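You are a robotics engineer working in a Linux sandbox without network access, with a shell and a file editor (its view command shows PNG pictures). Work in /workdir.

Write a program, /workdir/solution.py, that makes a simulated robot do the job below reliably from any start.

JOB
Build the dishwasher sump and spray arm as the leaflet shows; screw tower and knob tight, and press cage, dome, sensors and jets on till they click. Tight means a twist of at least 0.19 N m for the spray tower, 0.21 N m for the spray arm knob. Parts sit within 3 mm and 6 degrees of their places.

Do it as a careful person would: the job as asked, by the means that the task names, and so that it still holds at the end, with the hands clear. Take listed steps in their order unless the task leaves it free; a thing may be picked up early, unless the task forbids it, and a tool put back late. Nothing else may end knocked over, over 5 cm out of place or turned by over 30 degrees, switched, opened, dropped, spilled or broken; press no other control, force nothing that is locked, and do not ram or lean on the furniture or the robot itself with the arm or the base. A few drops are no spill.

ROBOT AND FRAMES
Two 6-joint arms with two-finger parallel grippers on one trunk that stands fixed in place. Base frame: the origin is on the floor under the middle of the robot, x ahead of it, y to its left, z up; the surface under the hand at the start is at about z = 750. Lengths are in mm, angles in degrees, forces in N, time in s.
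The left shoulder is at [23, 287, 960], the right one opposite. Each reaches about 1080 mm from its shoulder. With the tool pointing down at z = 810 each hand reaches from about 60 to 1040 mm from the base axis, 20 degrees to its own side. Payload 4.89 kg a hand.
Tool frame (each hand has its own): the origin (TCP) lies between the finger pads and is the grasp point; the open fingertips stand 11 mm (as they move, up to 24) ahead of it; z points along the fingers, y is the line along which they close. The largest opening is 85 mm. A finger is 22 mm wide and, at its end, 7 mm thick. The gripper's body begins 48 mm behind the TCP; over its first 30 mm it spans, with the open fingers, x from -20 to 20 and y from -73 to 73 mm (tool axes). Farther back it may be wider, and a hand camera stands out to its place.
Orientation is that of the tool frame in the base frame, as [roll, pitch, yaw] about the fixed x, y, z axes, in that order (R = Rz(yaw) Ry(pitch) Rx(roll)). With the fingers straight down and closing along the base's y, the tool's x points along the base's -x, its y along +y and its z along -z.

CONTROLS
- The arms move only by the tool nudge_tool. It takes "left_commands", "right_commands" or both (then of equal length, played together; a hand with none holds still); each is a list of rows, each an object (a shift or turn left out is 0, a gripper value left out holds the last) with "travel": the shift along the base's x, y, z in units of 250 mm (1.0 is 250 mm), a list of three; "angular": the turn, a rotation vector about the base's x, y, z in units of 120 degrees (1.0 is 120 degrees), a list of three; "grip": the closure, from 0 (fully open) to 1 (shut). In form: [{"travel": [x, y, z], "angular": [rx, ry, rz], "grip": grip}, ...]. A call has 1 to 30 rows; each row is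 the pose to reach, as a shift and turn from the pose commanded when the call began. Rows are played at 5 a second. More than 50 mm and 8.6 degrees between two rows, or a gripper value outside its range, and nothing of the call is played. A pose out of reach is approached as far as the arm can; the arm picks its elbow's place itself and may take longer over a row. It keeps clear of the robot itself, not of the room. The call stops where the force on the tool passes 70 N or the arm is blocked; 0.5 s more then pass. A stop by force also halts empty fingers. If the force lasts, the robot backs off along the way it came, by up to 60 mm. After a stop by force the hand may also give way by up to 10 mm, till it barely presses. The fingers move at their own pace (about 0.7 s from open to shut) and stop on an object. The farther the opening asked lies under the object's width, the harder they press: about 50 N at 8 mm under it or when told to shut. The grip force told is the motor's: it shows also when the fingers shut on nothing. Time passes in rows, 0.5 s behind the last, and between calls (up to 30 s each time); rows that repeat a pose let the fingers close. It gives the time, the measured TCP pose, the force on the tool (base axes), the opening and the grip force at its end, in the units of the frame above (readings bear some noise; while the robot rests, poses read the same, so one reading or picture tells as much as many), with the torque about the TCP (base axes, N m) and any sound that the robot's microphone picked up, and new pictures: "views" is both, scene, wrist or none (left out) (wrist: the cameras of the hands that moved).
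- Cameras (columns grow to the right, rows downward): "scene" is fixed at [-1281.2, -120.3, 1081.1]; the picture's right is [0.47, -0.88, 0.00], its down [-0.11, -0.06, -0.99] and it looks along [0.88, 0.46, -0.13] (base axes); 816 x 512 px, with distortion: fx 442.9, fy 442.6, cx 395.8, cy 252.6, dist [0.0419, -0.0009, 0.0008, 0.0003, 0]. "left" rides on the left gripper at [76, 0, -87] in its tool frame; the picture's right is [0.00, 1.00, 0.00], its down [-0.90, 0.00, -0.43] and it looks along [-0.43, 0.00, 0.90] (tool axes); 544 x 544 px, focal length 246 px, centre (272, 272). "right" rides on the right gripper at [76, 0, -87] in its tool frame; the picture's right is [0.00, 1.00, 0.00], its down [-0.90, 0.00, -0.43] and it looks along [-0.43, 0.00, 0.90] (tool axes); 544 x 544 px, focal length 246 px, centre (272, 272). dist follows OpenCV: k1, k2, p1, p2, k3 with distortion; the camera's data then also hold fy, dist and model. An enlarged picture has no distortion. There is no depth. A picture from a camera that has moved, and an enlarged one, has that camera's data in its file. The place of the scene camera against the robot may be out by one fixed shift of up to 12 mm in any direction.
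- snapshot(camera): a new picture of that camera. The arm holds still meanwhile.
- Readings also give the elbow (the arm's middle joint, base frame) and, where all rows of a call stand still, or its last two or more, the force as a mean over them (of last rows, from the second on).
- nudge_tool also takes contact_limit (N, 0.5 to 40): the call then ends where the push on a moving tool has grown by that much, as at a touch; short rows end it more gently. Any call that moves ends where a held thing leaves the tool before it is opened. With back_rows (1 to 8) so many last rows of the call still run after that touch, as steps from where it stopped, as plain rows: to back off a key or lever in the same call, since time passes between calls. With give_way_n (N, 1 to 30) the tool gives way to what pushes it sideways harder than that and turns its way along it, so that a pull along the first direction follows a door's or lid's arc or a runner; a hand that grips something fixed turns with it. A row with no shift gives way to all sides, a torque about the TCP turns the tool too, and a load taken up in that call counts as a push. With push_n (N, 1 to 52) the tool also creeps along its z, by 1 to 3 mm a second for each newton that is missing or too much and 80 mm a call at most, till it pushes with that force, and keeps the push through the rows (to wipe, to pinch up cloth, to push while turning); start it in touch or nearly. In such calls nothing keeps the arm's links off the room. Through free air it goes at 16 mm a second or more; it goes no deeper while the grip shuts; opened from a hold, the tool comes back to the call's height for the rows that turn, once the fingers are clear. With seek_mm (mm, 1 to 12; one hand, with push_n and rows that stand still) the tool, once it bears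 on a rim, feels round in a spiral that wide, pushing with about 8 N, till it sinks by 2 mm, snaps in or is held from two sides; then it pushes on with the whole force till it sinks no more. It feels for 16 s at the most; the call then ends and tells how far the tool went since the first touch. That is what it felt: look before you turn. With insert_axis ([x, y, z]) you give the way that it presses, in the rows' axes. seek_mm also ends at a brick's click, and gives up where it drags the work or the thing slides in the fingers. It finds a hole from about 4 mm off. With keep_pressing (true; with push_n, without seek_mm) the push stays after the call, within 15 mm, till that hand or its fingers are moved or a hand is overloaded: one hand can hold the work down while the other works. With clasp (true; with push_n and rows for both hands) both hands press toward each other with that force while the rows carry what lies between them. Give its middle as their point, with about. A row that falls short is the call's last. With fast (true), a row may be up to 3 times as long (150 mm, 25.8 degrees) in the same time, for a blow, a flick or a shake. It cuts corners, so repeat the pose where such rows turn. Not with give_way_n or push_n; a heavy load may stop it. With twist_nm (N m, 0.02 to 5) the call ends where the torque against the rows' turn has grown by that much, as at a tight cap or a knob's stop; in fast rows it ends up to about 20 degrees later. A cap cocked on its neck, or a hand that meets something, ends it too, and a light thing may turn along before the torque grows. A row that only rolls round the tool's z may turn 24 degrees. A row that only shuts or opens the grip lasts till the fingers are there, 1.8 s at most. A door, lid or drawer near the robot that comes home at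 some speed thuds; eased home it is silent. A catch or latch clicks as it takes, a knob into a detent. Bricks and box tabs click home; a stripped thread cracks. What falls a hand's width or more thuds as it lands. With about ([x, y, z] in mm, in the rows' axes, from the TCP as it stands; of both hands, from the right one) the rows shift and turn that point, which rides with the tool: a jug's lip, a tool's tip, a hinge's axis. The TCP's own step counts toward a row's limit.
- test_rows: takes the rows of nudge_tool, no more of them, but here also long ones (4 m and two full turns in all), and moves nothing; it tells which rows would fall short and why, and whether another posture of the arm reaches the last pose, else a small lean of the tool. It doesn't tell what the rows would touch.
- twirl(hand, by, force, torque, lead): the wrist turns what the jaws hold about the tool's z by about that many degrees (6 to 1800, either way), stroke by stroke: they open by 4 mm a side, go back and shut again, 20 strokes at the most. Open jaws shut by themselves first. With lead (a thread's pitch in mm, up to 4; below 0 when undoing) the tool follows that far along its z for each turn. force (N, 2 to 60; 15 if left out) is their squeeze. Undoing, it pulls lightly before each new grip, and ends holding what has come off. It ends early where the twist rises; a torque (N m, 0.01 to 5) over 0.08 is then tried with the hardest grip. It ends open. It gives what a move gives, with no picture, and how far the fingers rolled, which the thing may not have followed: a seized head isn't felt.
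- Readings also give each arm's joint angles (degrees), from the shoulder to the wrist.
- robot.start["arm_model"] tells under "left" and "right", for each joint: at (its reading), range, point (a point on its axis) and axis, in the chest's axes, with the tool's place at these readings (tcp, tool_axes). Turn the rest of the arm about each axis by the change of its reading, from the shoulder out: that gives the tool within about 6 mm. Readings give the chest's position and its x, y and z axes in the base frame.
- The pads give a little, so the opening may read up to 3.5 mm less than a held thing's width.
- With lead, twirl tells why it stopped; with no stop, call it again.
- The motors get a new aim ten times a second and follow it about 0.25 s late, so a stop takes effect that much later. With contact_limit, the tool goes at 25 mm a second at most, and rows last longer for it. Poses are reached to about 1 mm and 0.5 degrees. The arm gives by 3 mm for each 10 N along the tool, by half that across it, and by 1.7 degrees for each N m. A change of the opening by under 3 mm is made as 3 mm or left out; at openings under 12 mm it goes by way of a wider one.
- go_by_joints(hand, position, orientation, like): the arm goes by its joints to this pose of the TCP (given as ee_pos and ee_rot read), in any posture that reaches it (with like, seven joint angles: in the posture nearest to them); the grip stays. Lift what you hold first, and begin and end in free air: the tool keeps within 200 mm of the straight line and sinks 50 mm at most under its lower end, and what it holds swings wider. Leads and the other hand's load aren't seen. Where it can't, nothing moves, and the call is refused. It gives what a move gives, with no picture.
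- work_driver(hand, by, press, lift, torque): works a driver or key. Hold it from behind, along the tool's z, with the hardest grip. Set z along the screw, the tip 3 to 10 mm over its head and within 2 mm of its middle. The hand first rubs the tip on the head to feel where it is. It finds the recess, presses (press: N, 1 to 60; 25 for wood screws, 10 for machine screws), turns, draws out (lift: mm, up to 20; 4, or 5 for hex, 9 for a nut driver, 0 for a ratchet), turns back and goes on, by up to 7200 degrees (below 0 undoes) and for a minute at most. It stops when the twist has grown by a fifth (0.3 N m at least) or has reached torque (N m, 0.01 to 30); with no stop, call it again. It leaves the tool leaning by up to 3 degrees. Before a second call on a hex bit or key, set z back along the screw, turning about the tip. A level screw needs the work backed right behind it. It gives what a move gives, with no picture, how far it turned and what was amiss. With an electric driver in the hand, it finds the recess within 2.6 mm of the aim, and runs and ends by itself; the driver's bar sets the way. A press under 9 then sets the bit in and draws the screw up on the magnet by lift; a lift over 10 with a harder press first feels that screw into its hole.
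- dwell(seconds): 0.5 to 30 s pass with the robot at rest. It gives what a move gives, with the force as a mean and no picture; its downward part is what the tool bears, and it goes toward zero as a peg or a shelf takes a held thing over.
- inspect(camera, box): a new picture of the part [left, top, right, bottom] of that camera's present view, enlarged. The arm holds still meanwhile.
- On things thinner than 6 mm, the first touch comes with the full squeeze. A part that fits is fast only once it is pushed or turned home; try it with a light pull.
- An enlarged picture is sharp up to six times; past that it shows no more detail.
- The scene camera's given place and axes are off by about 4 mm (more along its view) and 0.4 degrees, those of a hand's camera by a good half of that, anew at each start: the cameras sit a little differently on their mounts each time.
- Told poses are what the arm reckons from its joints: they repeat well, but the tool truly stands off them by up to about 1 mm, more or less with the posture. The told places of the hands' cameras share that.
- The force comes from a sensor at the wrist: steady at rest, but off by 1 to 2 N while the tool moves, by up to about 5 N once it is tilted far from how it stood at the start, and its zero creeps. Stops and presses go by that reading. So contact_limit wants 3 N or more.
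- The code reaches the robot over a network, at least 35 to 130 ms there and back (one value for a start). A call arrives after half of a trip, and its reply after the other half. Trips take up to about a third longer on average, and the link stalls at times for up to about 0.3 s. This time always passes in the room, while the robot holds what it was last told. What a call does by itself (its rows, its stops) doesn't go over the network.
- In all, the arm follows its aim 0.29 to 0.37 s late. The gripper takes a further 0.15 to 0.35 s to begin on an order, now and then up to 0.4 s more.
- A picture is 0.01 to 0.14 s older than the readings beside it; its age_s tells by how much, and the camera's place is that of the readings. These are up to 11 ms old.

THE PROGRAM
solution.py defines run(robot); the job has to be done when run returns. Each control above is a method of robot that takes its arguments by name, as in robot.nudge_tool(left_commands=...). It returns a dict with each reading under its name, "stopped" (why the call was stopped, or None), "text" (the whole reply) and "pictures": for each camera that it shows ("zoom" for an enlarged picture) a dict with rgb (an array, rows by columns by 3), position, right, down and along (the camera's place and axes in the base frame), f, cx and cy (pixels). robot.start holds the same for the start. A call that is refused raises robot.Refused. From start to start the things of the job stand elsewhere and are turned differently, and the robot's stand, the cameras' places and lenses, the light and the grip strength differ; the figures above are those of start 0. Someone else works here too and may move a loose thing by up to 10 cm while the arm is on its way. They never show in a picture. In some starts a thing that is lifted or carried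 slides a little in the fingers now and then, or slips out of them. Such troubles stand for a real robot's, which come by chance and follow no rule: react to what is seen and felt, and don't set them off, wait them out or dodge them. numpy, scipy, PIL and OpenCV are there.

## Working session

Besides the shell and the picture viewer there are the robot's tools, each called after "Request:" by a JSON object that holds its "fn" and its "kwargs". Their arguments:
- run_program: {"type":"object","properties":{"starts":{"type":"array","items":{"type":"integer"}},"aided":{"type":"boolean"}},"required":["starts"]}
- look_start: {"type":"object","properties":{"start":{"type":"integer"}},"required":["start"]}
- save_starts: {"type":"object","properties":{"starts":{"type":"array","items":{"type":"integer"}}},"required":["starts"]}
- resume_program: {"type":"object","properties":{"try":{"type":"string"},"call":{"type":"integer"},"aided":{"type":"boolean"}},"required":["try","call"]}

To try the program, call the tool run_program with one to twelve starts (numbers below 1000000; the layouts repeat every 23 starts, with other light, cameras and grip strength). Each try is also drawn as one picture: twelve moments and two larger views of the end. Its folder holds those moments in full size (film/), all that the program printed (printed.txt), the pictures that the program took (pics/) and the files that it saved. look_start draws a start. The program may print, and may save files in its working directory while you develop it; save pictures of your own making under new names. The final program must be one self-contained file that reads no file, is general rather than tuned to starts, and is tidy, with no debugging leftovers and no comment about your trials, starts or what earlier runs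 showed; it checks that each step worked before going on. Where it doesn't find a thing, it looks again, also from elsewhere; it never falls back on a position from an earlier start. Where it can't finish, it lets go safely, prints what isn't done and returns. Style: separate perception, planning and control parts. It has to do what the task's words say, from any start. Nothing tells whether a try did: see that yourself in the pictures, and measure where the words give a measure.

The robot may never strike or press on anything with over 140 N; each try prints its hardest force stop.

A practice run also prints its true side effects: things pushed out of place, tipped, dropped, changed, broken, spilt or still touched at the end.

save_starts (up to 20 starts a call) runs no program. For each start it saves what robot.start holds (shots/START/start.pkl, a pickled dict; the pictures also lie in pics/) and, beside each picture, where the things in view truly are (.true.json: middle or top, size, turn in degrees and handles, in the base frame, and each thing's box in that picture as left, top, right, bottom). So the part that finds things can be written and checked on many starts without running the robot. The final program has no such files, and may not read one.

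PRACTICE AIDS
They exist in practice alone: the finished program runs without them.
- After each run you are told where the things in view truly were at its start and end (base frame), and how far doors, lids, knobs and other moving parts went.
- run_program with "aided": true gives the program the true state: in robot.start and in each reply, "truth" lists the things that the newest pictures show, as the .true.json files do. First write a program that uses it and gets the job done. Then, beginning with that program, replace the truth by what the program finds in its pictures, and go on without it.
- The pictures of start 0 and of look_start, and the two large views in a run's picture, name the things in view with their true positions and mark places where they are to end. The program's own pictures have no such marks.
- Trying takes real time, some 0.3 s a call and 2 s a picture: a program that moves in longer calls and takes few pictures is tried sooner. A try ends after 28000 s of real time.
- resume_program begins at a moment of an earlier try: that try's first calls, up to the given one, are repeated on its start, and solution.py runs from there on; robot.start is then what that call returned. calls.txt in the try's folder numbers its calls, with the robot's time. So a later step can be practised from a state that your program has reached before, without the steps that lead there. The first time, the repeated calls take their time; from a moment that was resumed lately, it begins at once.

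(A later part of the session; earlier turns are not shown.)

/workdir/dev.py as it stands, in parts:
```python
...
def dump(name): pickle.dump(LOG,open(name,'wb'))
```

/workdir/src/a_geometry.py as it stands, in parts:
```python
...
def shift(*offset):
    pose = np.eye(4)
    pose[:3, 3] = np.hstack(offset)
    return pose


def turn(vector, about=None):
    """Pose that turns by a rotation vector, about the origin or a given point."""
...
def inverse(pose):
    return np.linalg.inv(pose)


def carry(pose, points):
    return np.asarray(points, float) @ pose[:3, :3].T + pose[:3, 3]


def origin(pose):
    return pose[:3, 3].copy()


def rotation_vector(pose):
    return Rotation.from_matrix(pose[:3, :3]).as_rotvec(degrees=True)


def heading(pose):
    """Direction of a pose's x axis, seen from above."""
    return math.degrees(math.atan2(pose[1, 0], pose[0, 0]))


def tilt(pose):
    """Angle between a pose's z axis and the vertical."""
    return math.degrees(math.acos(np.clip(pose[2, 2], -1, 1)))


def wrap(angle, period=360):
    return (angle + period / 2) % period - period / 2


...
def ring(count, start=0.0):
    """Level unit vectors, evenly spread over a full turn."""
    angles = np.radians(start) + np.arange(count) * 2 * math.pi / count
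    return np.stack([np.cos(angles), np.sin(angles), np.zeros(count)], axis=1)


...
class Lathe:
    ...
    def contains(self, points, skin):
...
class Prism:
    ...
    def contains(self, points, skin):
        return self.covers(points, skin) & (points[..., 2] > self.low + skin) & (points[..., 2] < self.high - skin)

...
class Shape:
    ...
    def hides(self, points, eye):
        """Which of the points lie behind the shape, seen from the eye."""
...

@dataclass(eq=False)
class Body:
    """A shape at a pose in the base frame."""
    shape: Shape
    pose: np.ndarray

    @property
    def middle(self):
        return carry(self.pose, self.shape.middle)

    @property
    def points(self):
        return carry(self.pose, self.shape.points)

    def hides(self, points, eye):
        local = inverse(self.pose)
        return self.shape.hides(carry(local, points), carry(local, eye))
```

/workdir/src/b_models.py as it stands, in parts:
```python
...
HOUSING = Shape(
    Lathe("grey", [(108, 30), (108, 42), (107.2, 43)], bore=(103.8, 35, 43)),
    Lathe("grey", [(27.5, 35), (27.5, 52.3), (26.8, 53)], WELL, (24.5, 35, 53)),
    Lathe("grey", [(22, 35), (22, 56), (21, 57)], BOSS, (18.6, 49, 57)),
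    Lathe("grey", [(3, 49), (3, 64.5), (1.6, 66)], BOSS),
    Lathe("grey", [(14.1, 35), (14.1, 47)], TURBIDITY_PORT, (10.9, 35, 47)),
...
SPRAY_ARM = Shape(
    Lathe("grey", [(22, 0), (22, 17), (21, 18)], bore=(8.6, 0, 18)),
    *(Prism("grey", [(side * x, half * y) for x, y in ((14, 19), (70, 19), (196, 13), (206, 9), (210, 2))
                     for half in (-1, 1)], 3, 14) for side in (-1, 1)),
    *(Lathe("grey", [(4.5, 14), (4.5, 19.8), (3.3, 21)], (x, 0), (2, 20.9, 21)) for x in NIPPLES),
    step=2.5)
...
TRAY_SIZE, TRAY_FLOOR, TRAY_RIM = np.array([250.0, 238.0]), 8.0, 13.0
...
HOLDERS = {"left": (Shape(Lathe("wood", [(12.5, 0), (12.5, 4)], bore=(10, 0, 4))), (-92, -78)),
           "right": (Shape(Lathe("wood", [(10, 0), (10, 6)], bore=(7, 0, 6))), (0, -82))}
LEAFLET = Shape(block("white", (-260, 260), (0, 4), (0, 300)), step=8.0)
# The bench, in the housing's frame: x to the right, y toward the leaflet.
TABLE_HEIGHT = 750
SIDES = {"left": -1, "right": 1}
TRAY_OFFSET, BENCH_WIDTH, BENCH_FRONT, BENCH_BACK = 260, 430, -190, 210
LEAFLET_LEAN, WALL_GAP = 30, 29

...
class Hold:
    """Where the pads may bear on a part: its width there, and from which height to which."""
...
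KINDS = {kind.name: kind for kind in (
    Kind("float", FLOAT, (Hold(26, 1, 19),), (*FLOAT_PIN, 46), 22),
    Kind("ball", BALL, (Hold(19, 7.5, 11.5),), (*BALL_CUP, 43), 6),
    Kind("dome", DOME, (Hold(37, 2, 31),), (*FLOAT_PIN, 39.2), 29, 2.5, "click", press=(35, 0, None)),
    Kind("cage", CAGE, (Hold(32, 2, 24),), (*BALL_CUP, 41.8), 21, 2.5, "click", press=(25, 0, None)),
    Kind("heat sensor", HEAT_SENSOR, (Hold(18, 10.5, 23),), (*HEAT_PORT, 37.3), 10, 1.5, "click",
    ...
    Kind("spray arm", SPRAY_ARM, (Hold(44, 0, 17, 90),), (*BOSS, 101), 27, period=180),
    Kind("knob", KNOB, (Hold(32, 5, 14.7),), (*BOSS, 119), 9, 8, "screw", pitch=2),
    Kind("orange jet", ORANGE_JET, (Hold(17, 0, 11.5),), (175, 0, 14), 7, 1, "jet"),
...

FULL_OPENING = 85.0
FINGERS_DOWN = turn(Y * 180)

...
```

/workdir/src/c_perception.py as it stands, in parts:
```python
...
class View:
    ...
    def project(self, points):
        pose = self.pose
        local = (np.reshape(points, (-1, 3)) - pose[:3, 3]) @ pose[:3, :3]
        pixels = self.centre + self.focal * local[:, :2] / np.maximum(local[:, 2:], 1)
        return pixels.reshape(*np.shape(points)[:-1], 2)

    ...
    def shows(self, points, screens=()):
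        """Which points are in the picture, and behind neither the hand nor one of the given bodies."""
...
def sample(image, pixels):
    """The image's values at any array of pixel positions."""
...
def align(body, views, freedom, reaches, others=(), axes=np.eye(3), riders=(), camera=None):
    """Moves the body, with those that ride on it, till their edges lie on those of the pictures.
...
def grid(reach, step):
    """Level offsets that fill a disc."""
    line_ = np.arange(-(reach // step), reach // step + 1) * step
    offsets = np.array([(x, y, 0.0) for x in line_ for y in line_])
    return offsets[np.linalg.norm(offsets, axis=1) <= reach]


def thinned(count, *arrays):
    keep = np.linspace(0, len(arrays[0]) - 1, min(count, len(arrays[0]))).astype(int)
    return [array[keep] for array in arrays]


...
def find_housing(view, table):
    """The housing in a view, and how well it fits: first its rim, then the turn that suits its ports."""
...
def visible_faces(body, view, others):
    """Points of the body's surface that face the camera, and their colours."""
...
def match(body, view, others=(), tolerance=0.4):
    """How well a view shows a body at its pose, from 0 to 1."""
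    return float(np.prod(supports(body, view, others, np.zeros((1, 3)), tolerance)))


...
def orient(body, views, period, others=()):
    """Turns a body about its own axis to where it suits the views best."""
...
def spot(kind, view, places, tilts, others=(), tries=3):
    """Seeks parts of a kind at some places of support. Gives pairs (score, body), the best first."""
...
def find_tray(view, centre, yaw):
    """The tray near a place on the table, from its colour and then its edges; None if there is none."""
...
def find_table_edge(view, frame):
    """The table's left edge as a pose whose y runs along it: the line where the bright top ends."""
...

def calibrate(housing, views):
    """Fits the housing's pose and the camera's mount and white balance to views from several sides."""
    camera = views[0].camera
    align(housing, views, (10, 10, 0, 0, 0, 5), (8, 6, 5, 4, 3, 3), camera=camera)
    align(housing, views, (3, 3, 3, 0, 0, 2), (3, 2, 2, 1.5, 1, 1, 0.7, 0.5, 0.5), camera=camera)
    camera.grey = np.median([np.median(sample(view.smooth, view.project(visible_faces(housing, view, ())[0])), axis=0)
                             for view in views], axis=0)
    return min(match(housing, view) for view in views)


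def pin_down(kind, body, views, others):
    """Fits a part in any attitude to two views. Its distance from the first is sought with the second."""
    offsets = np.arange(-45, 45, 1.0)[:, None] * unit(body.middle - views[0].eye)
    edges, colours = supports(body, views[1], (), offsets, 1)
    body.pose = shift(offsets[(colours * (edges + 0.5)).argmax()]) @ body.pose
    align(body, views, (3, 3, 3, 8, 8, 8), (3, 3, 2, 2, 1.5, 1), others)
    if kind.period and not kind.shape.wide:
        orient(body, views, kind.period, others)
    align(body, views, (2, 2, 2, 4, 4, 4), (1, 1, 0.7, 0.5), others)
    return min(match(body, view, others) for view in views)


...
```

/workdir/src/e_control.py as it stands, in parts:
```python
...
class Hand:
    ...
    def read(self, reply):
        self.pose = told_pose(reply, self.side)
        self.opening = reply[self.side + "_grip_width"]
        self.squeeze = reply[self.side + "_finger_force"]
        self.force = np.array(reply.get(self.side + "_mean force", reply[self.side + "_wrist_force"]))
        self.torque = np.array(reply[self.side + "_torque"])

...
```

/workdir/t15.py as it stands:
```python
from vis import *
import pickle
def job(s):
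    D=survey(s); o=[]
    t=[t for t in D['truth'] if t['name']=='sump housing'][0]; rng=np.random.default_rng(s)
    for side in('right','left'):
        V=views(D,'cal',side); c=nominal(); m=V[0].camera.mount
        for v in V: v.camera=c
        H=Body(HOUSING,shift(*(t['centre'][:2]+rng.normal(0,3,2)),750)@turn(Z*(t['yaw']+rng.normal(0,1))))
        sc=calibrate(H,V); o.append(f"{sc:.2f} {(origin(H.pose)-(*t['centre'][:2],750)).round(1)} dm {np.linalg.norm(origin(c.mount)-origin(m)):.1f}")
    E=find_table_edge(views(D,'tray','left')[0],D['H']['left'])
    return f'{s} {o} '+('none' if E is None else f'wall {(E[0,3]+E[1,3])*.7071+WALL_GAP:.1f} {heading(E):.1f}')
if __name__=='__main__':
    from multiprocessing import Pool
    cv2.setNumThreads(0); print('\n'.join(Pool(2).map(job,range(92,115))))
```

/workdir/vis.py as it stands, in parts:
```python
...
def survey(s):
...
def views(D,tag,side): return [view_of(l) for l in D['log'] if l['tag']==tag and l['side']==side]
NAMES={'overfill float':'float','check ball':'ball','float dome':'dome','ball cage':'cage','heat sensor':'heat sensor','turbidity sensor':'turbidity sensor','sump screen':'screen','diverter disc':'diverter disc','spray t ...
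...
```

View /workdir/tmp/o.png

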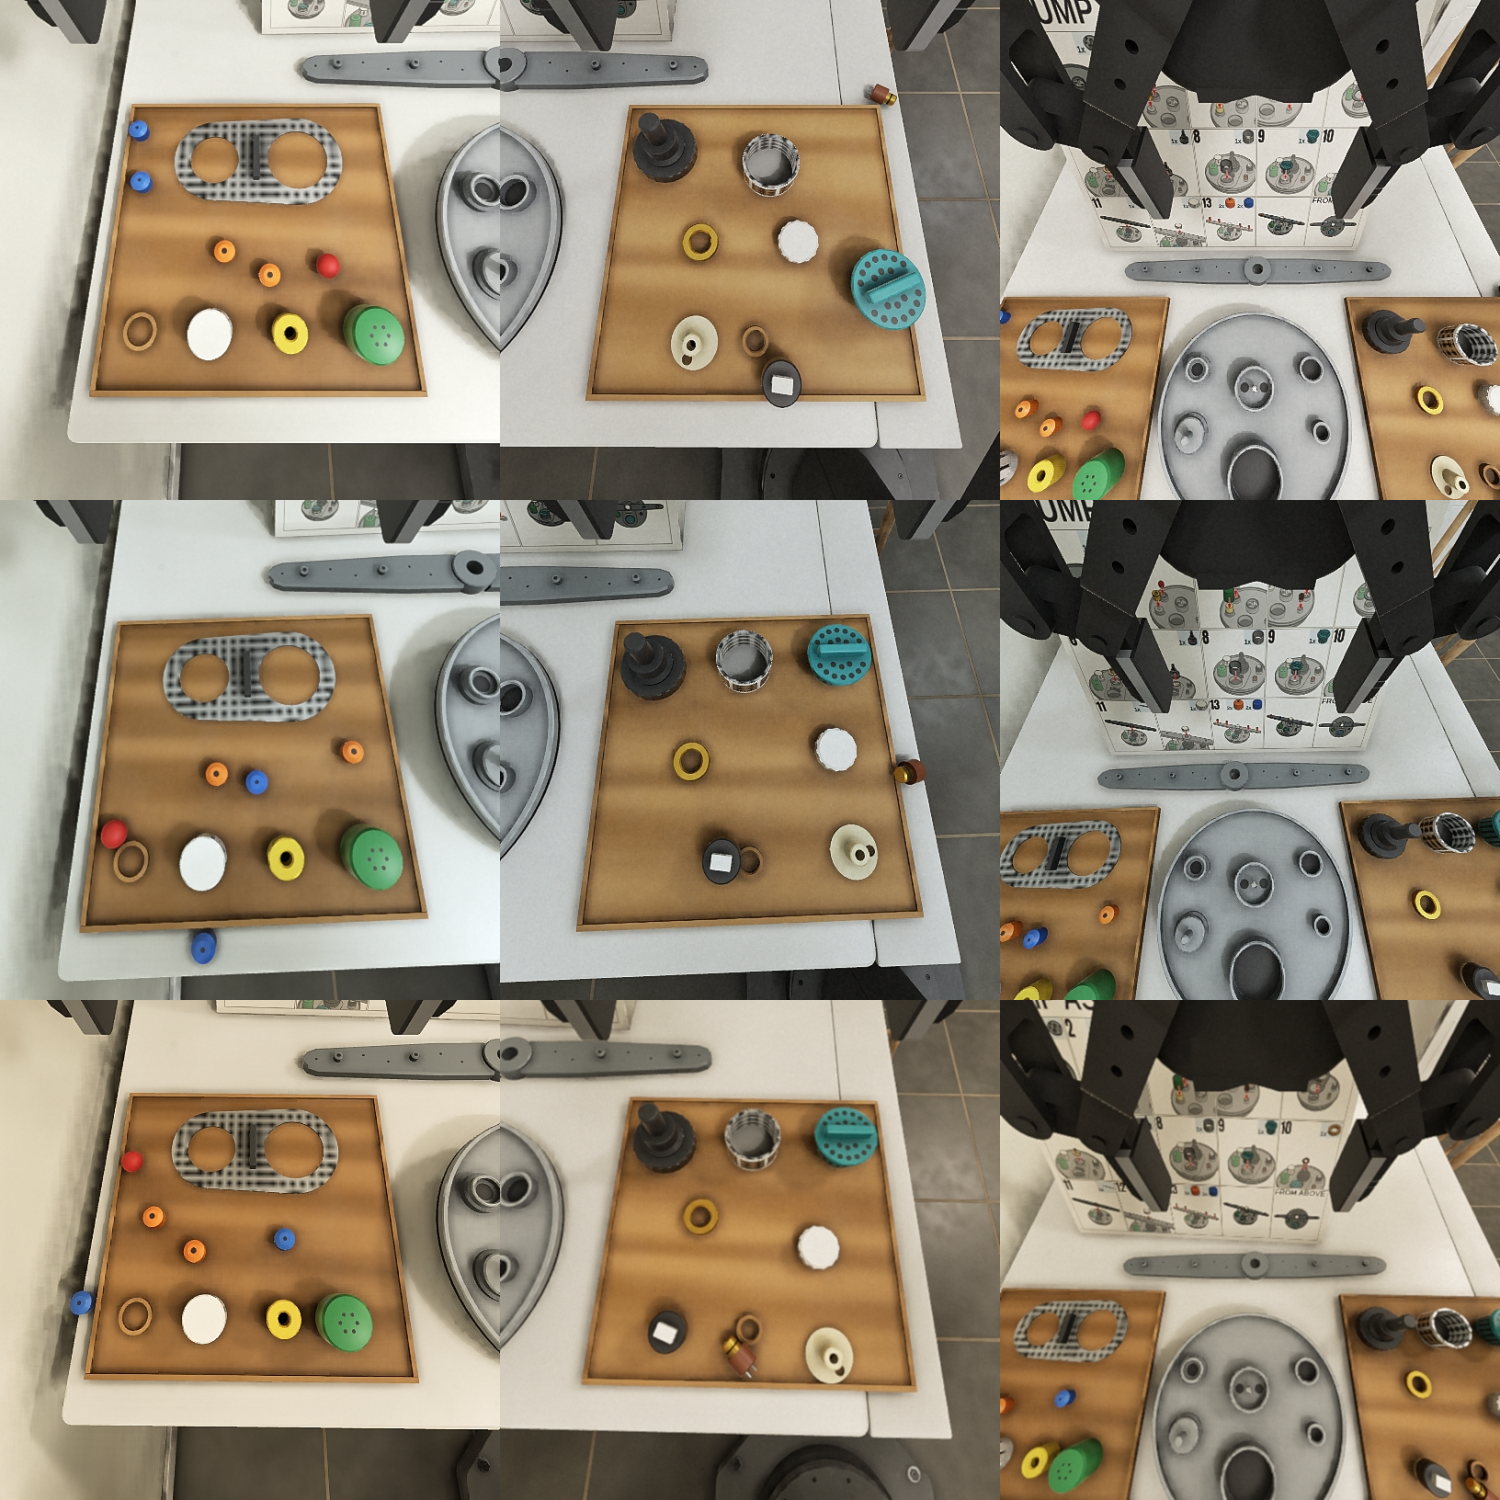

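```bash
cd /workdir; export OMP_NUM_THREADS=1 OPENBLAS_NUM_THREADS=1; python3 t15.py 2>&1 | cut -c1-150; grep -h "heard" runs/*/printed.txt | cut -c1-220 | head -5; grep -h -i "stopped\|stop" runs/01[1-7]*/printed.txt | sed 's/.*sq/sq/' | cut -c1-260 | sort | uniq -c | sort -rn | head -8
```

```text
92 ['0.71 [-0.4  0.7  0.5] dm 0.0', '0.73 [-0.2 -0.2 -0. ] dm 0.1'] wall 897.2 -134.8
93 ['0.70 [ 0.5 -0.5 -0.7] dm 0.0', '0.73 [-0.5 -0.  -0.4] dm 0.0'] wall 897.2 -135.6
94 ['0.71 [-0.4 -0.6  1.1] dm 0.0', '0.70 [-0.3 -0.2 -0.2] dm 0.0'] wall 896.2 -135.3
95 ['0.73 [-1.   1.   0.1] dm 0.0', '0.72 [-0.3  0.9  0.7] dm 0.0'] wall 846.7 -135.1
96 ['0.70 [ 0.3 -0.1  0.9] dm 0.1', '0.70 [-0.5 -1.1  0.8] dm 0.0'] wall 946.1 -134.9
97 ['0.70 [-0.1 -0.4  0.8] dm 0.1', '0.70 [-0.3 -0.5  0.6] dm 0.0'] wall 945.9 -135.3
98 ['0.71 [0.1 0.8 0.4] dm 7.7', '0.73 [-0.1 -0.2  0.9] dm 0.0'] wall 996.4 -135.4
99 ['0.72 [-0.1 -0.5 -0.7] dm 0.1', '0.73 [ 0.5 -0.3  1.3] dm 0.0'] wall 947.7 -134.5
100 ['0.71 [ 0.  -0.3  0.3] dm 0.0', '0.70 [-0.4  0.2  0.5] dm 0.0'] wall 896.0 -134.8
101 ['0.71 [ 0.1 -0.1  0.8] dm 0.0', '0.72 [-0.2  0.1  0.3] dm 0.0'] wall 847.7 -134.9
102 ['0.73 [-0.4  0.5  0.3] dm 0.0', '0.72 [0.2 0.6 0.6] dm 0.0'] wall 896.6 -135.5
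103 ['0.69 [-0.2  0.   0. ] dm 0.0', '0.71 [-0.2 -0.5  0.3] dm 0.1'] wall 946.7 -135.2
104 ['0.71 [ 0.1 -0.4  0.1] dm 0.0', '0.74 [-0.1 -0.1  0.7] dm 0.0'] wall 846.6 -135.2
105 ['0.71 [-1.3 -0.   0.2] dm 0.0', '0.71 [-0.6 -0.2  0.8] dm 0.0'] wall 946.0 -135.0
106 ['0.72 [ 0.6 -0.   0.8] dm 0.0', '0.72 [ 0.2 -0.8 -0.3] dm 0.1'] wall 947.5 -135.8
107 ['0.72 [ 0.3 -0.1 -0.2] dm 0.0', '0.72 [ 0.3 -0.  -0.3] dm 0.1'] wall 996.5 -135.1
108 ['0.58 [2.1 0.6 0.8] dm 5.0', '0.69 [-0.4  0.2  0.4] dm 0.0'] wall 896.3 -135.0
109 ['0.70 [-0.7 -0.4  1.2] dm 0.0', '0.69 [-0.6 -0.4  0.9] dm 0.0'] wall 896.5 -135.4
110 ['0.71 [-0.2 -0.4  0.6] dm 0.0', '0.71 [-0.1 -0.1  0.4] dm 0.0'] wall 897.3 -135.1
111 ['0.74 [ 0.  -0.2 -0.7] dm 0.0', '0.70 [-0.2 -0.2 -0.1] dm 0.0'] wall 896.3 -135.2
112 ['0.71 [-0.4 -0.4  0.2] dm 0.0', '0.71 [0.1 0.2 0.6] dm 0.0'] wall 896.8 -135.0
113 ['0.71 [ 1.  -1.  -0.2] dm 0.0', '0.72 [ 0.4 -0.3  0.2] dm 0.0'] wall 846.7 -135.0
114 ['0.71 [ 0.5 -0.3  1. ] dm 0.0', '0.72 [ 0.  -0.5  0. ] dm 0.0'] wall 846.8 -134.8
   push 28 -1.7 t731.0 [533.5  23.  836. ] F [-3.82 -1.51 26.54] T [-0.06  0.27  0.03] w 0.0 sq 31.4 ['heard: snap']
   push 28 -0.7 t752.6 [576.3 -18.6 843. ] F [-3.54 -3.26 26.84] T [-0.13  0.32 -0.01] w 0.0 sq 31.1 ['heard: snap']
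   push 16 0.2 t774.3 [636.7 120.  848.9] F [-1.07  0.97 14.25] T [0.07 0.24 0.04] w 0.0 sq 30.6 ['heard: snap']
   push 34 0.8 t799.7 [677.   73.1 841.5] F [-6.06  3.45 32.92] T [0.12 0.44 0.02] w 0.0 sq 31.0 ['heard: snap']
   push 25 -7.1 [703.5  78.1 884.4] F [-1.31 -1.5  21.53] T [-0.06  0.61  0.03] w 16.7 sq 25.2 ['heard: snap']
      2 sq 33.1 ["stopped in row 4 (right hand): the force on the tool changed by as much as was asked; the commanded pose now lies on the row's line, as far along as t"]
      1 sq 41.2 ["stopped in row 11 (right hand): the force on the tool changed by as much as was asked; the commanded pose now lies on the row's line, as far along as "]
      1 sq 40.6 ['stopped in row 3 (right hand): the torque grew by the amount asked; the commanded pose is now the measured one']
      1 sq 40.4 ["right joints allow a turn about the tool's z of: [240.0, -100.0]", "stopped in row 8 (right hand): the force on the tool changed by as much as was asked; the commanded pose now lies on the row's line, as far along as the tool got"]
      1 sq 40.3 ["stopped in row 6 (right hand): the force on the tool changed by as much as was asked; the commanded pose now lies on the row's line, as far along as t"]
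      1 sq 40.3 ["left joints allow a turn about the tool's z of: [140.0, -200.0]", "stopped in row 9 (left hand): the force on the tool changed by as much as was asked; the commanded pose now lies on the row's line, as far along as the tool got"]
      1 sq 40.1 ["stopped in row 12 (right hand): the force on the tool changed by as much as was asked; the commanded pose now lies on the row's line, as far along as "]
      1 sq 40.1 ["left joints allow a turn about the tool's z of: [140.0, -200.0]", "stopped in row 8 (left hand): the force on the tool changed by as much as was asked; the commanded pose now lies on the row's line, as far along as the tool got"]
```

```bash
cd /workdir; python3 - <<'EOF'
import re
p='src/b_models.py'; t=open(p).read()
t=t.replace('''TABLE_HEIGHT = 750
''','''TABLE_HEIGHT, DECK_HEIGHT = 750, 35
''')
t=t.replace('LEAFLET_LEAN, WALL_GAP = 30, 29','LEAFLET_LEAN, WALL_GAP = 30, 31')
t=t.replace('(Hold(19, 7.5, 11.5),)','(Hold(19, 2, 9.5),)').replace('(Hold(32, 5, 14.7),)','(Hold(32, 6, 14.7),)')
t=t.replace('''
FULL_OPENING = 85.0''','''BLADE_HOLD = Hold(32, 3, 14, 90, (135, 0))

FULL_OPENING = 85.0
LINK_RADII = np.array([70, 60, 50])''')
open(p,'w').write(t)

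p='src/c_perception.py'; t=open(p).read()
old=t[t.index('def calibrate('):t.index('def pin_down(')]
new='''def calibrate(housing, views):
    """Fits the housing's pose and the camera's mount and white balance to views from several sides."""
    camera, fits = views[0].camera, []
    pose, mount = housing.pose, camera.mount
    for offset in (np.zeros(3), *3 * ring(4)):
        housing.pose, camera.mount = pose, shift(offset) @ mount
        align(housing, views, (10, 10, 0, 0, 0, 5), (8, 6, 5, 4, 3, 3), camera=camera)
        align(housing, views, (3, 3, 3, 0, 0, 2), (3, 2, 2, 1.5, 1, 1, 0.7, 0.5, 0.5), camera=camera)
        camera.grey = np.median(np.vstack([sample(view.smooth, view.project(visible_faces(housing, view, ())[0]))
                                           for view in views]), axis=0)
        fits.append((min(match(housing, view) for view in views), housing.pose, camera.mount, camera.grey))
        if fits[-1][0] > 0.66:
            break
    score, housing.pose, camera.mount, camera.grey = max(fits, key=lambda fit: fit[0])
    return score


'''
t=t.replace(old,new)
t+='''

@dataclass(eq=False)
class Part:
    """One part to be fitted."""
    kind: Kind
    place: tuple
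    state: str = "loose"        # then "held", "seated" and "done"
    body: Body = None           # None while it is not known where the part is
    mount: np.ndarray = None    # its pose on the housing, or on the spray arm, once it is seated
    last_seen: np.ndarray = None

    def lose(self):
        if self.body:
            self.last_seen = self.body.middle
        self.state, self.body, self.mount = "loose", None, None


class Scene:
    """All that is known of the bench and of the things on it."""
    UPRIGHT, FALLEN = (0,), (90, 110, 180)

    def __init__(self, housing):
        self.housing, self.frame = housing, housing.pose.copy()
        self.table, self.forward = self.frame[2, 3], heading(self.frame) + 90
        self.wall = self.frame @ shift(-BENCH_WIDTH, 0, 0)
        self.leaflet = Body(LEAFLET, self.frame @ shift(0, BENCH_BACK, 0) @ turn(-X * LEAFLET_LEAN))
        self.trays, self.holders, self.mistakes = {}, [], []
        self.parts = [Part(kind, (side * kind.place[0], *kind.place[1:])) for kind in KINDS.values()
                      for side in ((1, -1) if kind.fit == "jet" else (1,))]
        self.arm, = (part for part in self.parts if part.kind.shape is SPRAY_ARM)

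    def bodies(self, *without):
        known = [self.housing, *self.trays.values(), *self.holders, *(part.body for part in self.parts if part.body)]
        return [body for body in known if body not in without]

    def floor(self, points):
        """Height of the table, tray or deck under some points."""
        heights = np.full(points.shape[:-1], self.table)
        for tray in self.trays.values():
            heights[(abs(carry(inverse(tray.pose), points)[..., :2]) < TRAY_SIZE / 2).all(axis=-1)] += TRAY_FLOOR
        on_deck = np.linalg.norm((points - origin(self.housing.pose))[..., :2], axis=-1) < HOUSING.radius
        return np.where(on_deck, self.table + DECK_HEIGHT, heights)

    def obstacles(self, *without):
        """Points of all that stands over the floor."""
        points = np.vstack([body.points for body in (self.leaflet, *self.bodies(*without))])
        return points[points[:, 2] > self.floor(points) + 0.5]

    def places(self, centre, reach, step):
        """Points of the floor round a centre that lie on the bench and under no known part."""
        points = centre + grid(reach, step)
        points[:, 2] = self.floor(points)
        x, y, _ = carry(inverse(self.frame), points).T
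        free = (carry(inverse(self.wall), points)[:, 0] > 0) & (x < BENCH_WIDTH) & (y > BENCH_FRONT) \\
            & (carry(inverse(self.leaflet.pose), points)[:, 1] < 30)
        for body in (part.body for part in self.parts if part.body):
            free &= ~body.shape.contains(carry(inverse(body.pose), points + Z), 0)
        return points[free]

    def side_of(self, point):
        return "left" if carry(inverse(self.frame), point)[0] < -40 else "right"

    def base(self, part):
        return self.arm.body if part.kind.fit == "jet" else self.housing

    def home(self, part):
        return self.base(part).pose @ shift(part.place)

    def add_tray(self, side, view):
        tray = find_tray(view, carry(self.frame, X * SIDES[side] * TRAY_OFFSET), heading(self.frame))
        if tray:
            shape, place = HOLDERS[side]
            holder = Body(shape, tray.pose @ shift(*place, TRAY_FLOOR))
            align(holder, [view], (3, 3, 0, 0, 0, 0), (4, 3, 2, 1.5))
            self.trays[side] = tray
            self.holders.append(holder)
            edge = find_table_edge(view, self.frame) if side == "left" else None
            if edge is not None:
                self.wall = edge @ shift(-WALL_GAP, 0, 0)
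        return bool(tray)

    def discover(self, sights, parts, tilts):
        """Seeks those of some parts that are missing in views, each given with a centre and a reach."""
        missing = [part for part in parts if not part.body]
        found = []
        for kind, (view, centre, reach) in itertools.product({part.kind for part in missing}, sights):
            places = self.places(centre, reach, 4.3 if kind.shape.wide else 2.5)
            if len(places) and (tilts == self.UPRIGHT or not kind.shape.wide):
                found += [(score, kind, body) for score, body in spot(kind, view, places, tilts, self.bodies(), 5)]
        for score, kind, body in sorted(found, key=lambda find: -find[0]):
            waiting = [part for part in missing if part.kind is kind and not part.body]
            if waiting and score > (0.45 if tilts == self.UPRIGHT else 0.15) and self.is_possible(body):
                waiting[0].body = body

    def is_possible(self, body):
        """Whether a body neither overlaps a known part nor lies where one was wrongly seen before."""
        if any(shape is body.shape and np.linalg.norm(body.middle - place) < 8 for shape, place in self.mistakes):
            return False
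        points, = thinned(200, body.points)
        return not any(cv2.intersectConvexConvex(*(
            cv2.convexHull((outline[:, :2] - 0.25 * (outline[:, :2] - outline[:, :2].mean(axis=0))).astype(np.float32))
            for outline in (points, thinned(200, part.body.points)[0])))[0] > 0
            for part in self.parts if part.body and part.state == "loose")

    def follow(self, body, view, freedom=2.5):
        """Fits a resting body to a new view and tells how well it shows there."""
        others = self.bodies(body)
        fallen = tilt(body.pose) > 1
        align(body, [view], (freedom, freedom, 0, 0, 0, 3 * (fallen or body.shape.period)),
              (freedom, 1.5, 1, 1, 0.7, 0.5), others)
        return match(body, view, others)

    def update(self, view, centre, reach, wanted):
        """Checks the loose parts in a view, and seeks those that are not where they were."""
        gone = [wanted]
        for part in self.parts:
            if part.state != "loose" or not part.body or np.linalg.norm((part.body.middle - centre)[:2]) > reach:
                continue
            pose = part.body.pose
            if view.shows(thinned(100, part.body.points)[0], self.bodies(part.body)).mean() > 0.6:
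                if self.follow(part.body, view) < (0.12 if tilt(pose) > 1 else 0.3):
                    part.lose()
                    gone.append(part)
                elif part is not wanted:
                    part.body.pose = pose if tilt(pose) > 1 else part.body.pose
        self.discover([(view, centre, reach)], [part for part in self.parts if part.state == "loose"], self.UPRIGHT)
        self.discover([(view, centre, reach)], gone, self.FALLEN)

    def restack(self):
        for part in self.parts:
            if part.mount is not None:
                part.body.pose = self.base(part).pose @ part.mount

    def follow_housing(self, view, anywhere=False):
        """Fits the housing, with what sits on it, to a view; tells whether it shows there."""
        before = self.housing.pose
        if anywhere:
            found = find_housing(view, self.table)[1]
            self.housing.pose = shift(origin(found.pose)[:2], self.table) @ turn(Z * heading(found.pose)) \\
                if found else before
            self.restack()
        riders = [part.body for part in self.parts if part.mount is not None
                  and part is not self.arm and part.kind.fit != "jet"]
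        align(self.housing, [view], (2, 2, 0, 0, 0, 1.5), (3, 2, 1.5, 1, 0.7, 0.5), self.bodies(), riders=riders)
        self.restack()
        score = match(self.housing, view, self.bodies())
        note("housing", score, origin(self.housing.pose) - origin(before), heading(self.housing.pose))  # DEV
        if score < 0.35:
            self.housing.pose = before
            self.restack()
        return score >= 0.35

    def follow_arm(self, view, anywhere=False):
        """Fits the spray arm, which spins and rocks on its tower, to a view; tells whether it shows there."""
        body = self.arm.body
        before = body.pose
        jets = [part.body for part in self.parts if part.kind.fit == "jet" and part.mount is not None]
        others = self.bodies(body, *jets)
        if anywhere:
            body.pose = shift(origin(self.home(self.arm))) @ turn(Z * heading(before))
            orient(body, [view], 180, others)
        self.arm.mount = inverse(self.housing.pose) @ body.pose
        self.restack()
        align(body, [view], (0.5, 0.5, 0.3, 0.3, 1.5, 1.5), (4, 3, 2, 1.5, 1, 0.7, 0.5), others,
              axes=body.pose[:3, :3], riders=jets)
        score = match(body, view, self.bodies())
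        note("arm", score, rotation_vector(inverse(self.housing.pose) @ body.pose), carry(inverse(self.home(self.arm)), origin(body.pose)))  # DEV
        self.arm.mount = inverse(self.housing.pose) @ (body.pose if score >= 0.3 else before)
        self.restack()
        return score >= 0.3

    def misfit(self, part, view):
        """How far a seated part shows off its mount, in mm and in degrees; None if it does not show there."""
        body, others = Body(part.kind.shape, part.body.pose), self.bodies(part.body)
        if part.kind.period and not body.shape.wide:
            orient(body, [view], part.kind.period, others)
        score = self.follow(body, view, 1.5, others)
        offset = inverse(part.body.pose) @ body.pose
        note("seated", score, origin(offset), heading(offset))  # DEV
        return (np.linalg.norm(origin(offset)), wrap(heading(offset), part.kind.period or 360)) if score > 0.2 else None
'''
open(p,'w').write(t)
EOF
```

```text
(no output)
```

```bash
cd /workdir; python3 - <<'EOF'
p='src/c_perception.py'; t=open(p).read()
t=t[:t.index('\n\n@dataclass(eq=False)\nclass Part:')]
t=t.replace('''def pin_down(''','''def follow(kind, body, view, others, play=2.5):
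    """Fits a part at rest to a new view, and tells how well it shows there."""
    fallen = tilt(body.pose) > 1
    align(body, [view], (play, play, 0, 0, 0, 3 * (fallen or kind.period > 0)), (play, 1.5, 1, 1, 0.7, 0.5), others)
    return match(body, view, others)


def pin_down(''')
open(p,'w').write(t)
EOF
mv src/d_planning.py src/e_planning.py; mv src/e_control.py src/f_control.py
cat > src/d_scene.py <<'EOF'
from c_perception import *  # DEV
def note(*things): pass  # DEV
@dataclass(eq=False)
class Part:
    """One part to be fitted."""
    kind: Kind
    place: tuple
    state: str = "loose"        # then "held", "seated" and "done"
    body: Body = None           # None while it is not known where the part is
    mount: np.ndarray = None    # its pose on the housing, or on the spray arm, once it is seated
    last_seen: np.ndarray = None

    def lose(self):
        if self.body:
            self.last_seen = self.body.middle
        self.state, self.body, self.mount = "loose", None, None


class Scene:
    """All that is known of the bench and of the things on it."""
    UPRIGHT, FALLEN = (0,), (90, 110, 180)

    def __init__(self, housing):
        self.housing, self.frame = housing, housing.pose.copy()
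        self.table, self.forward = self.frame[2, 3], heading(self.frame) + 90
        self.wall = self.frame @ shift(-BENCH_WIDTH, 0, 0)
        self.leaflet = Body(LEAFLET, self.frame @ shift(0, BENCH_BACK, 0) @ turn(-X * LEAFLET_LEAN))
        self.trays, self.holders, self.mistakes = {}, [], []
        self.parts = [Part(kind, (side * kind.place[0], *kind.place[1:])) for kind in KINDS.values()
                      for side in ((1, -1) if kind.fit == "jet" else (1,))]
        self.arm, = (part for part in self.parts if part.kind.shape is SPRAY_ARM)
        self.jets = [part for part in self.parts if part.kind.fit == "jet"]

    def bodies(self, *without):
        known = [self.housing, *self.trays.values(), *self.holders, *(part.body for part in self.parts if part.body)]
        return [body for body in known if body not in without]

    def floor(self, points):
        """Height of the table, tray or deck under some points."""
        heights = np.full(points.shape[:-1], self.table)
        for tray in self.trays.values():
            heights[(abs(carry(inverse(tray.pose), points)[..., :2]) < TRAY_SIZE / 2).all(axis=-1)] += TRAY_FLOOR
        on_deck = np.linalg.norm((points - origin(self.housing.pose))[..., :2], axis=-1) < HOUSING.radius
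        return np.where(on_deck, self.table + DECK_HEIGHT, heights)

    def obstacles(self, *without):
        """Points of all that stands over the floor."""
        points = np.vstack([body.points for body in (self.leaflet, *self.bodies(*without))])
        return points[points[:, 2] > self.floor(points) + 0.5]

    def places(self, centre, reach, step):
        """Points of the floor round a centre that lie on the bench."""
        points = centre + grid(reach, step)
        points[:, 2] = self.floor(points)
        x, y, _ = carry(inverse(self.frame), points).T
        return points[(carry(inverse(self.wall), points)[:, 0] > 0) & (x < BENCH_WIDTH) & (y > BENCH_FRONT)
                      & (carry(inverse(self.leaflet.pose), points)[:, 1] < 30)]

    def side_of(self, point):
        return "left" if carry(inverse(self.frame), point)[0] < -40 else "right"

    def base(self, part):
        return self.arm.body if part in self.jets else self.housing

    def home(self, part):
        return self.base(part).pose @ shift(part.place)

    def add_tray(self, side, view):
        """Finds a tray with its holder ring, and beside the left one the wall."""
        tray = find_tray(view, carry(self.frame, X * SIDES[side] * TRAY_OFFSET), heading(self.frame))
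        if tray:
            shape, place = HOLDERS[side]
            holder = Body(shape, tray.pose @ shift(*place, TRAY_FLOOR))
            align(holder, [view], (3, 3, 0, 0, 0, 0), (4, 3, 2, 1.5))
            self.trays[side] = tray
            self.holders.append(holder)
            edge = find_table_edge(view, self.frame) if side == "left" else None
            if edge is not None:
                self.wall = edge @ shift(-WALL_GAP, 0, 0)
        return bool(tray)

    def discover(self, sights, parts, tilts):
        """Seeks those of some parts that are missing, in views that are each given with a centre and a reach."""
        missing = [part for part in parts if not part.body]
        found = []
        for kind, (view, centre, reach) in itertools.product(dict.fromkeys(part.kind for part in missing), sights):
            places = self.places(centre, reach, 4.3 if kind.shape.wide else 2.5)
            if len(places) and (tilts == self.UPRIGHT or not kind.shape.wide):
                found += [(*find, kind, view) for find in spot(kind, view, places, tilts, self.bodies(), 5)]
        for score, body, kind, view in sorted(found, key=lambda find: -find[0]):
            waiting = [part for part in missing if part.kind is kind and not part.body]
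            if waiting and score > (0.45 if tilts == self.UPRIGHT else 0.15) and self.is_new(body, view):
                waiting[0].body = body
                note("found", kind.name, score, body.middle, tilt(body.pose))  # DEV

    def is_new(self, body, view):
        """Whether a body shows neither where a known part does nor where one was wrongly seen before."""
        if any(shape is body.shape and np.linalg.norm(body.middle - place) < 8 for shape, place in self.mistakes):
            return False
        return not any(front.hides(thinned(100, back.points)[0], view.eye).mean() > 0.4
                       for part in self.parts if part.body
                       for front, back in ((body, part.body), (part.body, body)))

    def update(self, view, centre, reach, wanted):
        """Checks the loose parts in a view, and seeks a wanted one and all that are no longer where they were."""
        loose = [part for part in self.parts if part.state == "loose"]
        sought = [wanted]
        for part in loose:
            if not part.body or np.linalg.norm((part.body.middle - centre)[:2]) > reach:
                continue
            others = self.bodies(part.body)
            if view.shows(thinned(100, part.body.points)[0], others).mean() > 0.6 \
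                    and follow(part.kind, part.body, view, others) < (0.12 if tilt(part.body.pose) > 1 else 0.3):
                note("gone", part.kind.name)  # DEV
                part.lose()
                sought.append(part)
        self.discover([(view, centre, reach)], loose, self.UPRIGHT)
        self.discover([(view, centre, reach)], dict.fromkeys(sought), self.FALLEN)

    def restack(self):
        for part in self.parts:
            if part.mount is not None:
                part.body.pose = self.base(part).pose @ part.mount

    def follow_housing(self, view, anywhere=False):
        """Fits the housing, with what sits on it, to a view; tells whether it shows there."""
        before = self.housing.pose
        found = find_housing(view, self.table)[1] if anywhere else None
        if found:
            self.housing.pose = shift(found.pose[:2, 3], self.table) @ turn(Z * heading(found.pose))
            self.restack()
        riders = [part.body for part in self.parts if part.mount is not None and part not in (self.arm, *self.jets)]
        align(self.housing, [view], (2, 2, 0, 0, 0, 1.5), (3, 2, 1.5, 1, 0.7, 0.5), self.bodies(), riders=riders)
        self.restack()
        score = match(self.housing, view, self.bodies())
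        note("housing", score, origin(self.housing.pose) - origin(before), heading(self.housing.pose))  # DEV
        if score < 0.3:
            self.housing.pose = before
            self.restack()
        return score >= 0.3

    def follow_arm(self, view, anywhere=False):
        """Fits the spray arm, which spins and rocks on its tower, to a view; tells whether it shows there."""
        body = self.arm.body
        before = body.pose
        riders = [jet.body for jet in self.jets if jet.mount is not None]
        others = self.bodies(body, *riders)
        if anywhere:
            body.pose = shift(origin(self.home(self.arm))) @ turn(Z * heading(before))
            orient(body, [view], 180, others)
        self.arm.mount = inverse(self.housing.pose) @ body.pose
        self.restack()
        align(body, [view], (0.5, 0.5, 0.3, 0.3, 1.5, 1.5), (4, 3, 2, 1.5, 1, 0.7, 0.5), others,
              axes=body.pose[:3, :3], riders=riders)
        score = match(body, view, self.bodies())
        note("arm", score, rotation_vector(inverse(self.housing.pose) @ body.pose), carry(inverse(self.home(self.arm)), origin(body.pose)))  # DEV
        self.arm.mount = inverse(self.housing.pose) @ (body.pose if score >= 0.3 else before)
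        self.restack()
        return score >= 0.3

    def seen_on_seat(self, part, view):
        """The pose in which a view shows a seated part; None if it does not show there."""
        body, others = Body(part.kind.shape, part.body.pose), self.bodies(part.body)
        if part.kind.period and not body.shape.wide:
            orient(body, [view], part.kind.period, others)
        score = follow(part.kind, body, view, others, 1.5)
        note("seated", score, origin(inverse(part.body.pose) @ body.pose), heading(inverse(part.body.pose) @ body.pose))  # DEV
        return body.pose if score > 0.2 else None
EOF
cat > t16.py <<'EOF'
from vis import *
from d_scene import *
import d_scene,time,sys
def build(s,verbose=False):
    D=survey(s); H=Body(HOUSING,D['H']['right']); sc=Scene(H); out=[]
    d_scene.note=lambda *a: out.append(a)
    sights=[]
    for side,sg in(('right',1),('left',-1)):
        v=views(D,'tray',side)[0]; ok=sc.add_tray(side,v); assert ok
        sights.append((v,carry(sc.frame,(sg*260,0,0)),290))
    t0=time.time()
    sc.discover([(views(D,'wide','right')[0],carry(sc.frame,(0,165,0)),120)],[sc.arm],sc.UPRIGHT); t1=time.time()
    rest=[p for p in sc.parts if p is not sc.arm]
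    sc.discover(sights,rest,sc.UPRIGHT); t2=time.time(); sc.discover(sights,rest,sc.FALLEN); t3=time.time()
    bad=[]
    for p in sc.parts:
        tr=[np.array(t['centre']) for t in D['truth'] if NAMES.get(t['name'])==p.kind.name]
        if not p.body: bad.append((p.kind.name,'missing')); continue
        if tr:
            e=min(np.linalg.norm((p.body.middle-q)[:2]) for q in tr)
            if e>3 and not('jet' in p.kind.name and len(tr)<2): bad.append((p.kind.name,round(float(e),1),round(tilt(p.body.pose))))
    low=[(a[1],round(a[2],2),round(a[4])) for a in out if a[0]=='found' and (a[2]<.55 or a[1]=='spray arm')]
    pickle.dump(dict(H=H.pose,wall=sc.wall,trays={k:b.pose for k,b in sc.trays.items()},holders=[b.pose for b in sc.holders],parts=[p.body and p.body.pose for p in sc.parts]),open(f'tmp/scene{s}.pkl','wb'))
    return f'{s} t{t1-t0:.0f} {t2-t1:.0f} {t3-t2:.0f} bad {bad} low {low}'
if __name__=='__main__':
    from multiprocessing import Pool
    cv2.setNumThreads(0); print('\n'.join(Pool(2).map(build,list(map(int,sys.argv[1:])) or range(92,115))))
EOF
export OMP_NUM_THREADS=1 OPENBLAS_NUM_THREADS=1; time python3 t16.py 104 112
```

```text
104 t5 34 6 bad [('heat sensor', 3.1, 94)] low [('spray arm', 0.64, 0), ('heat sensor', 0.16, 94)]
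112 t5 34 6 bad [] low [('spray arm', 0.61, 0), ('heat sensor', 0.51, 124)]
real	0m47.438s
user	1m32.478s
sys	0m0.369s
```

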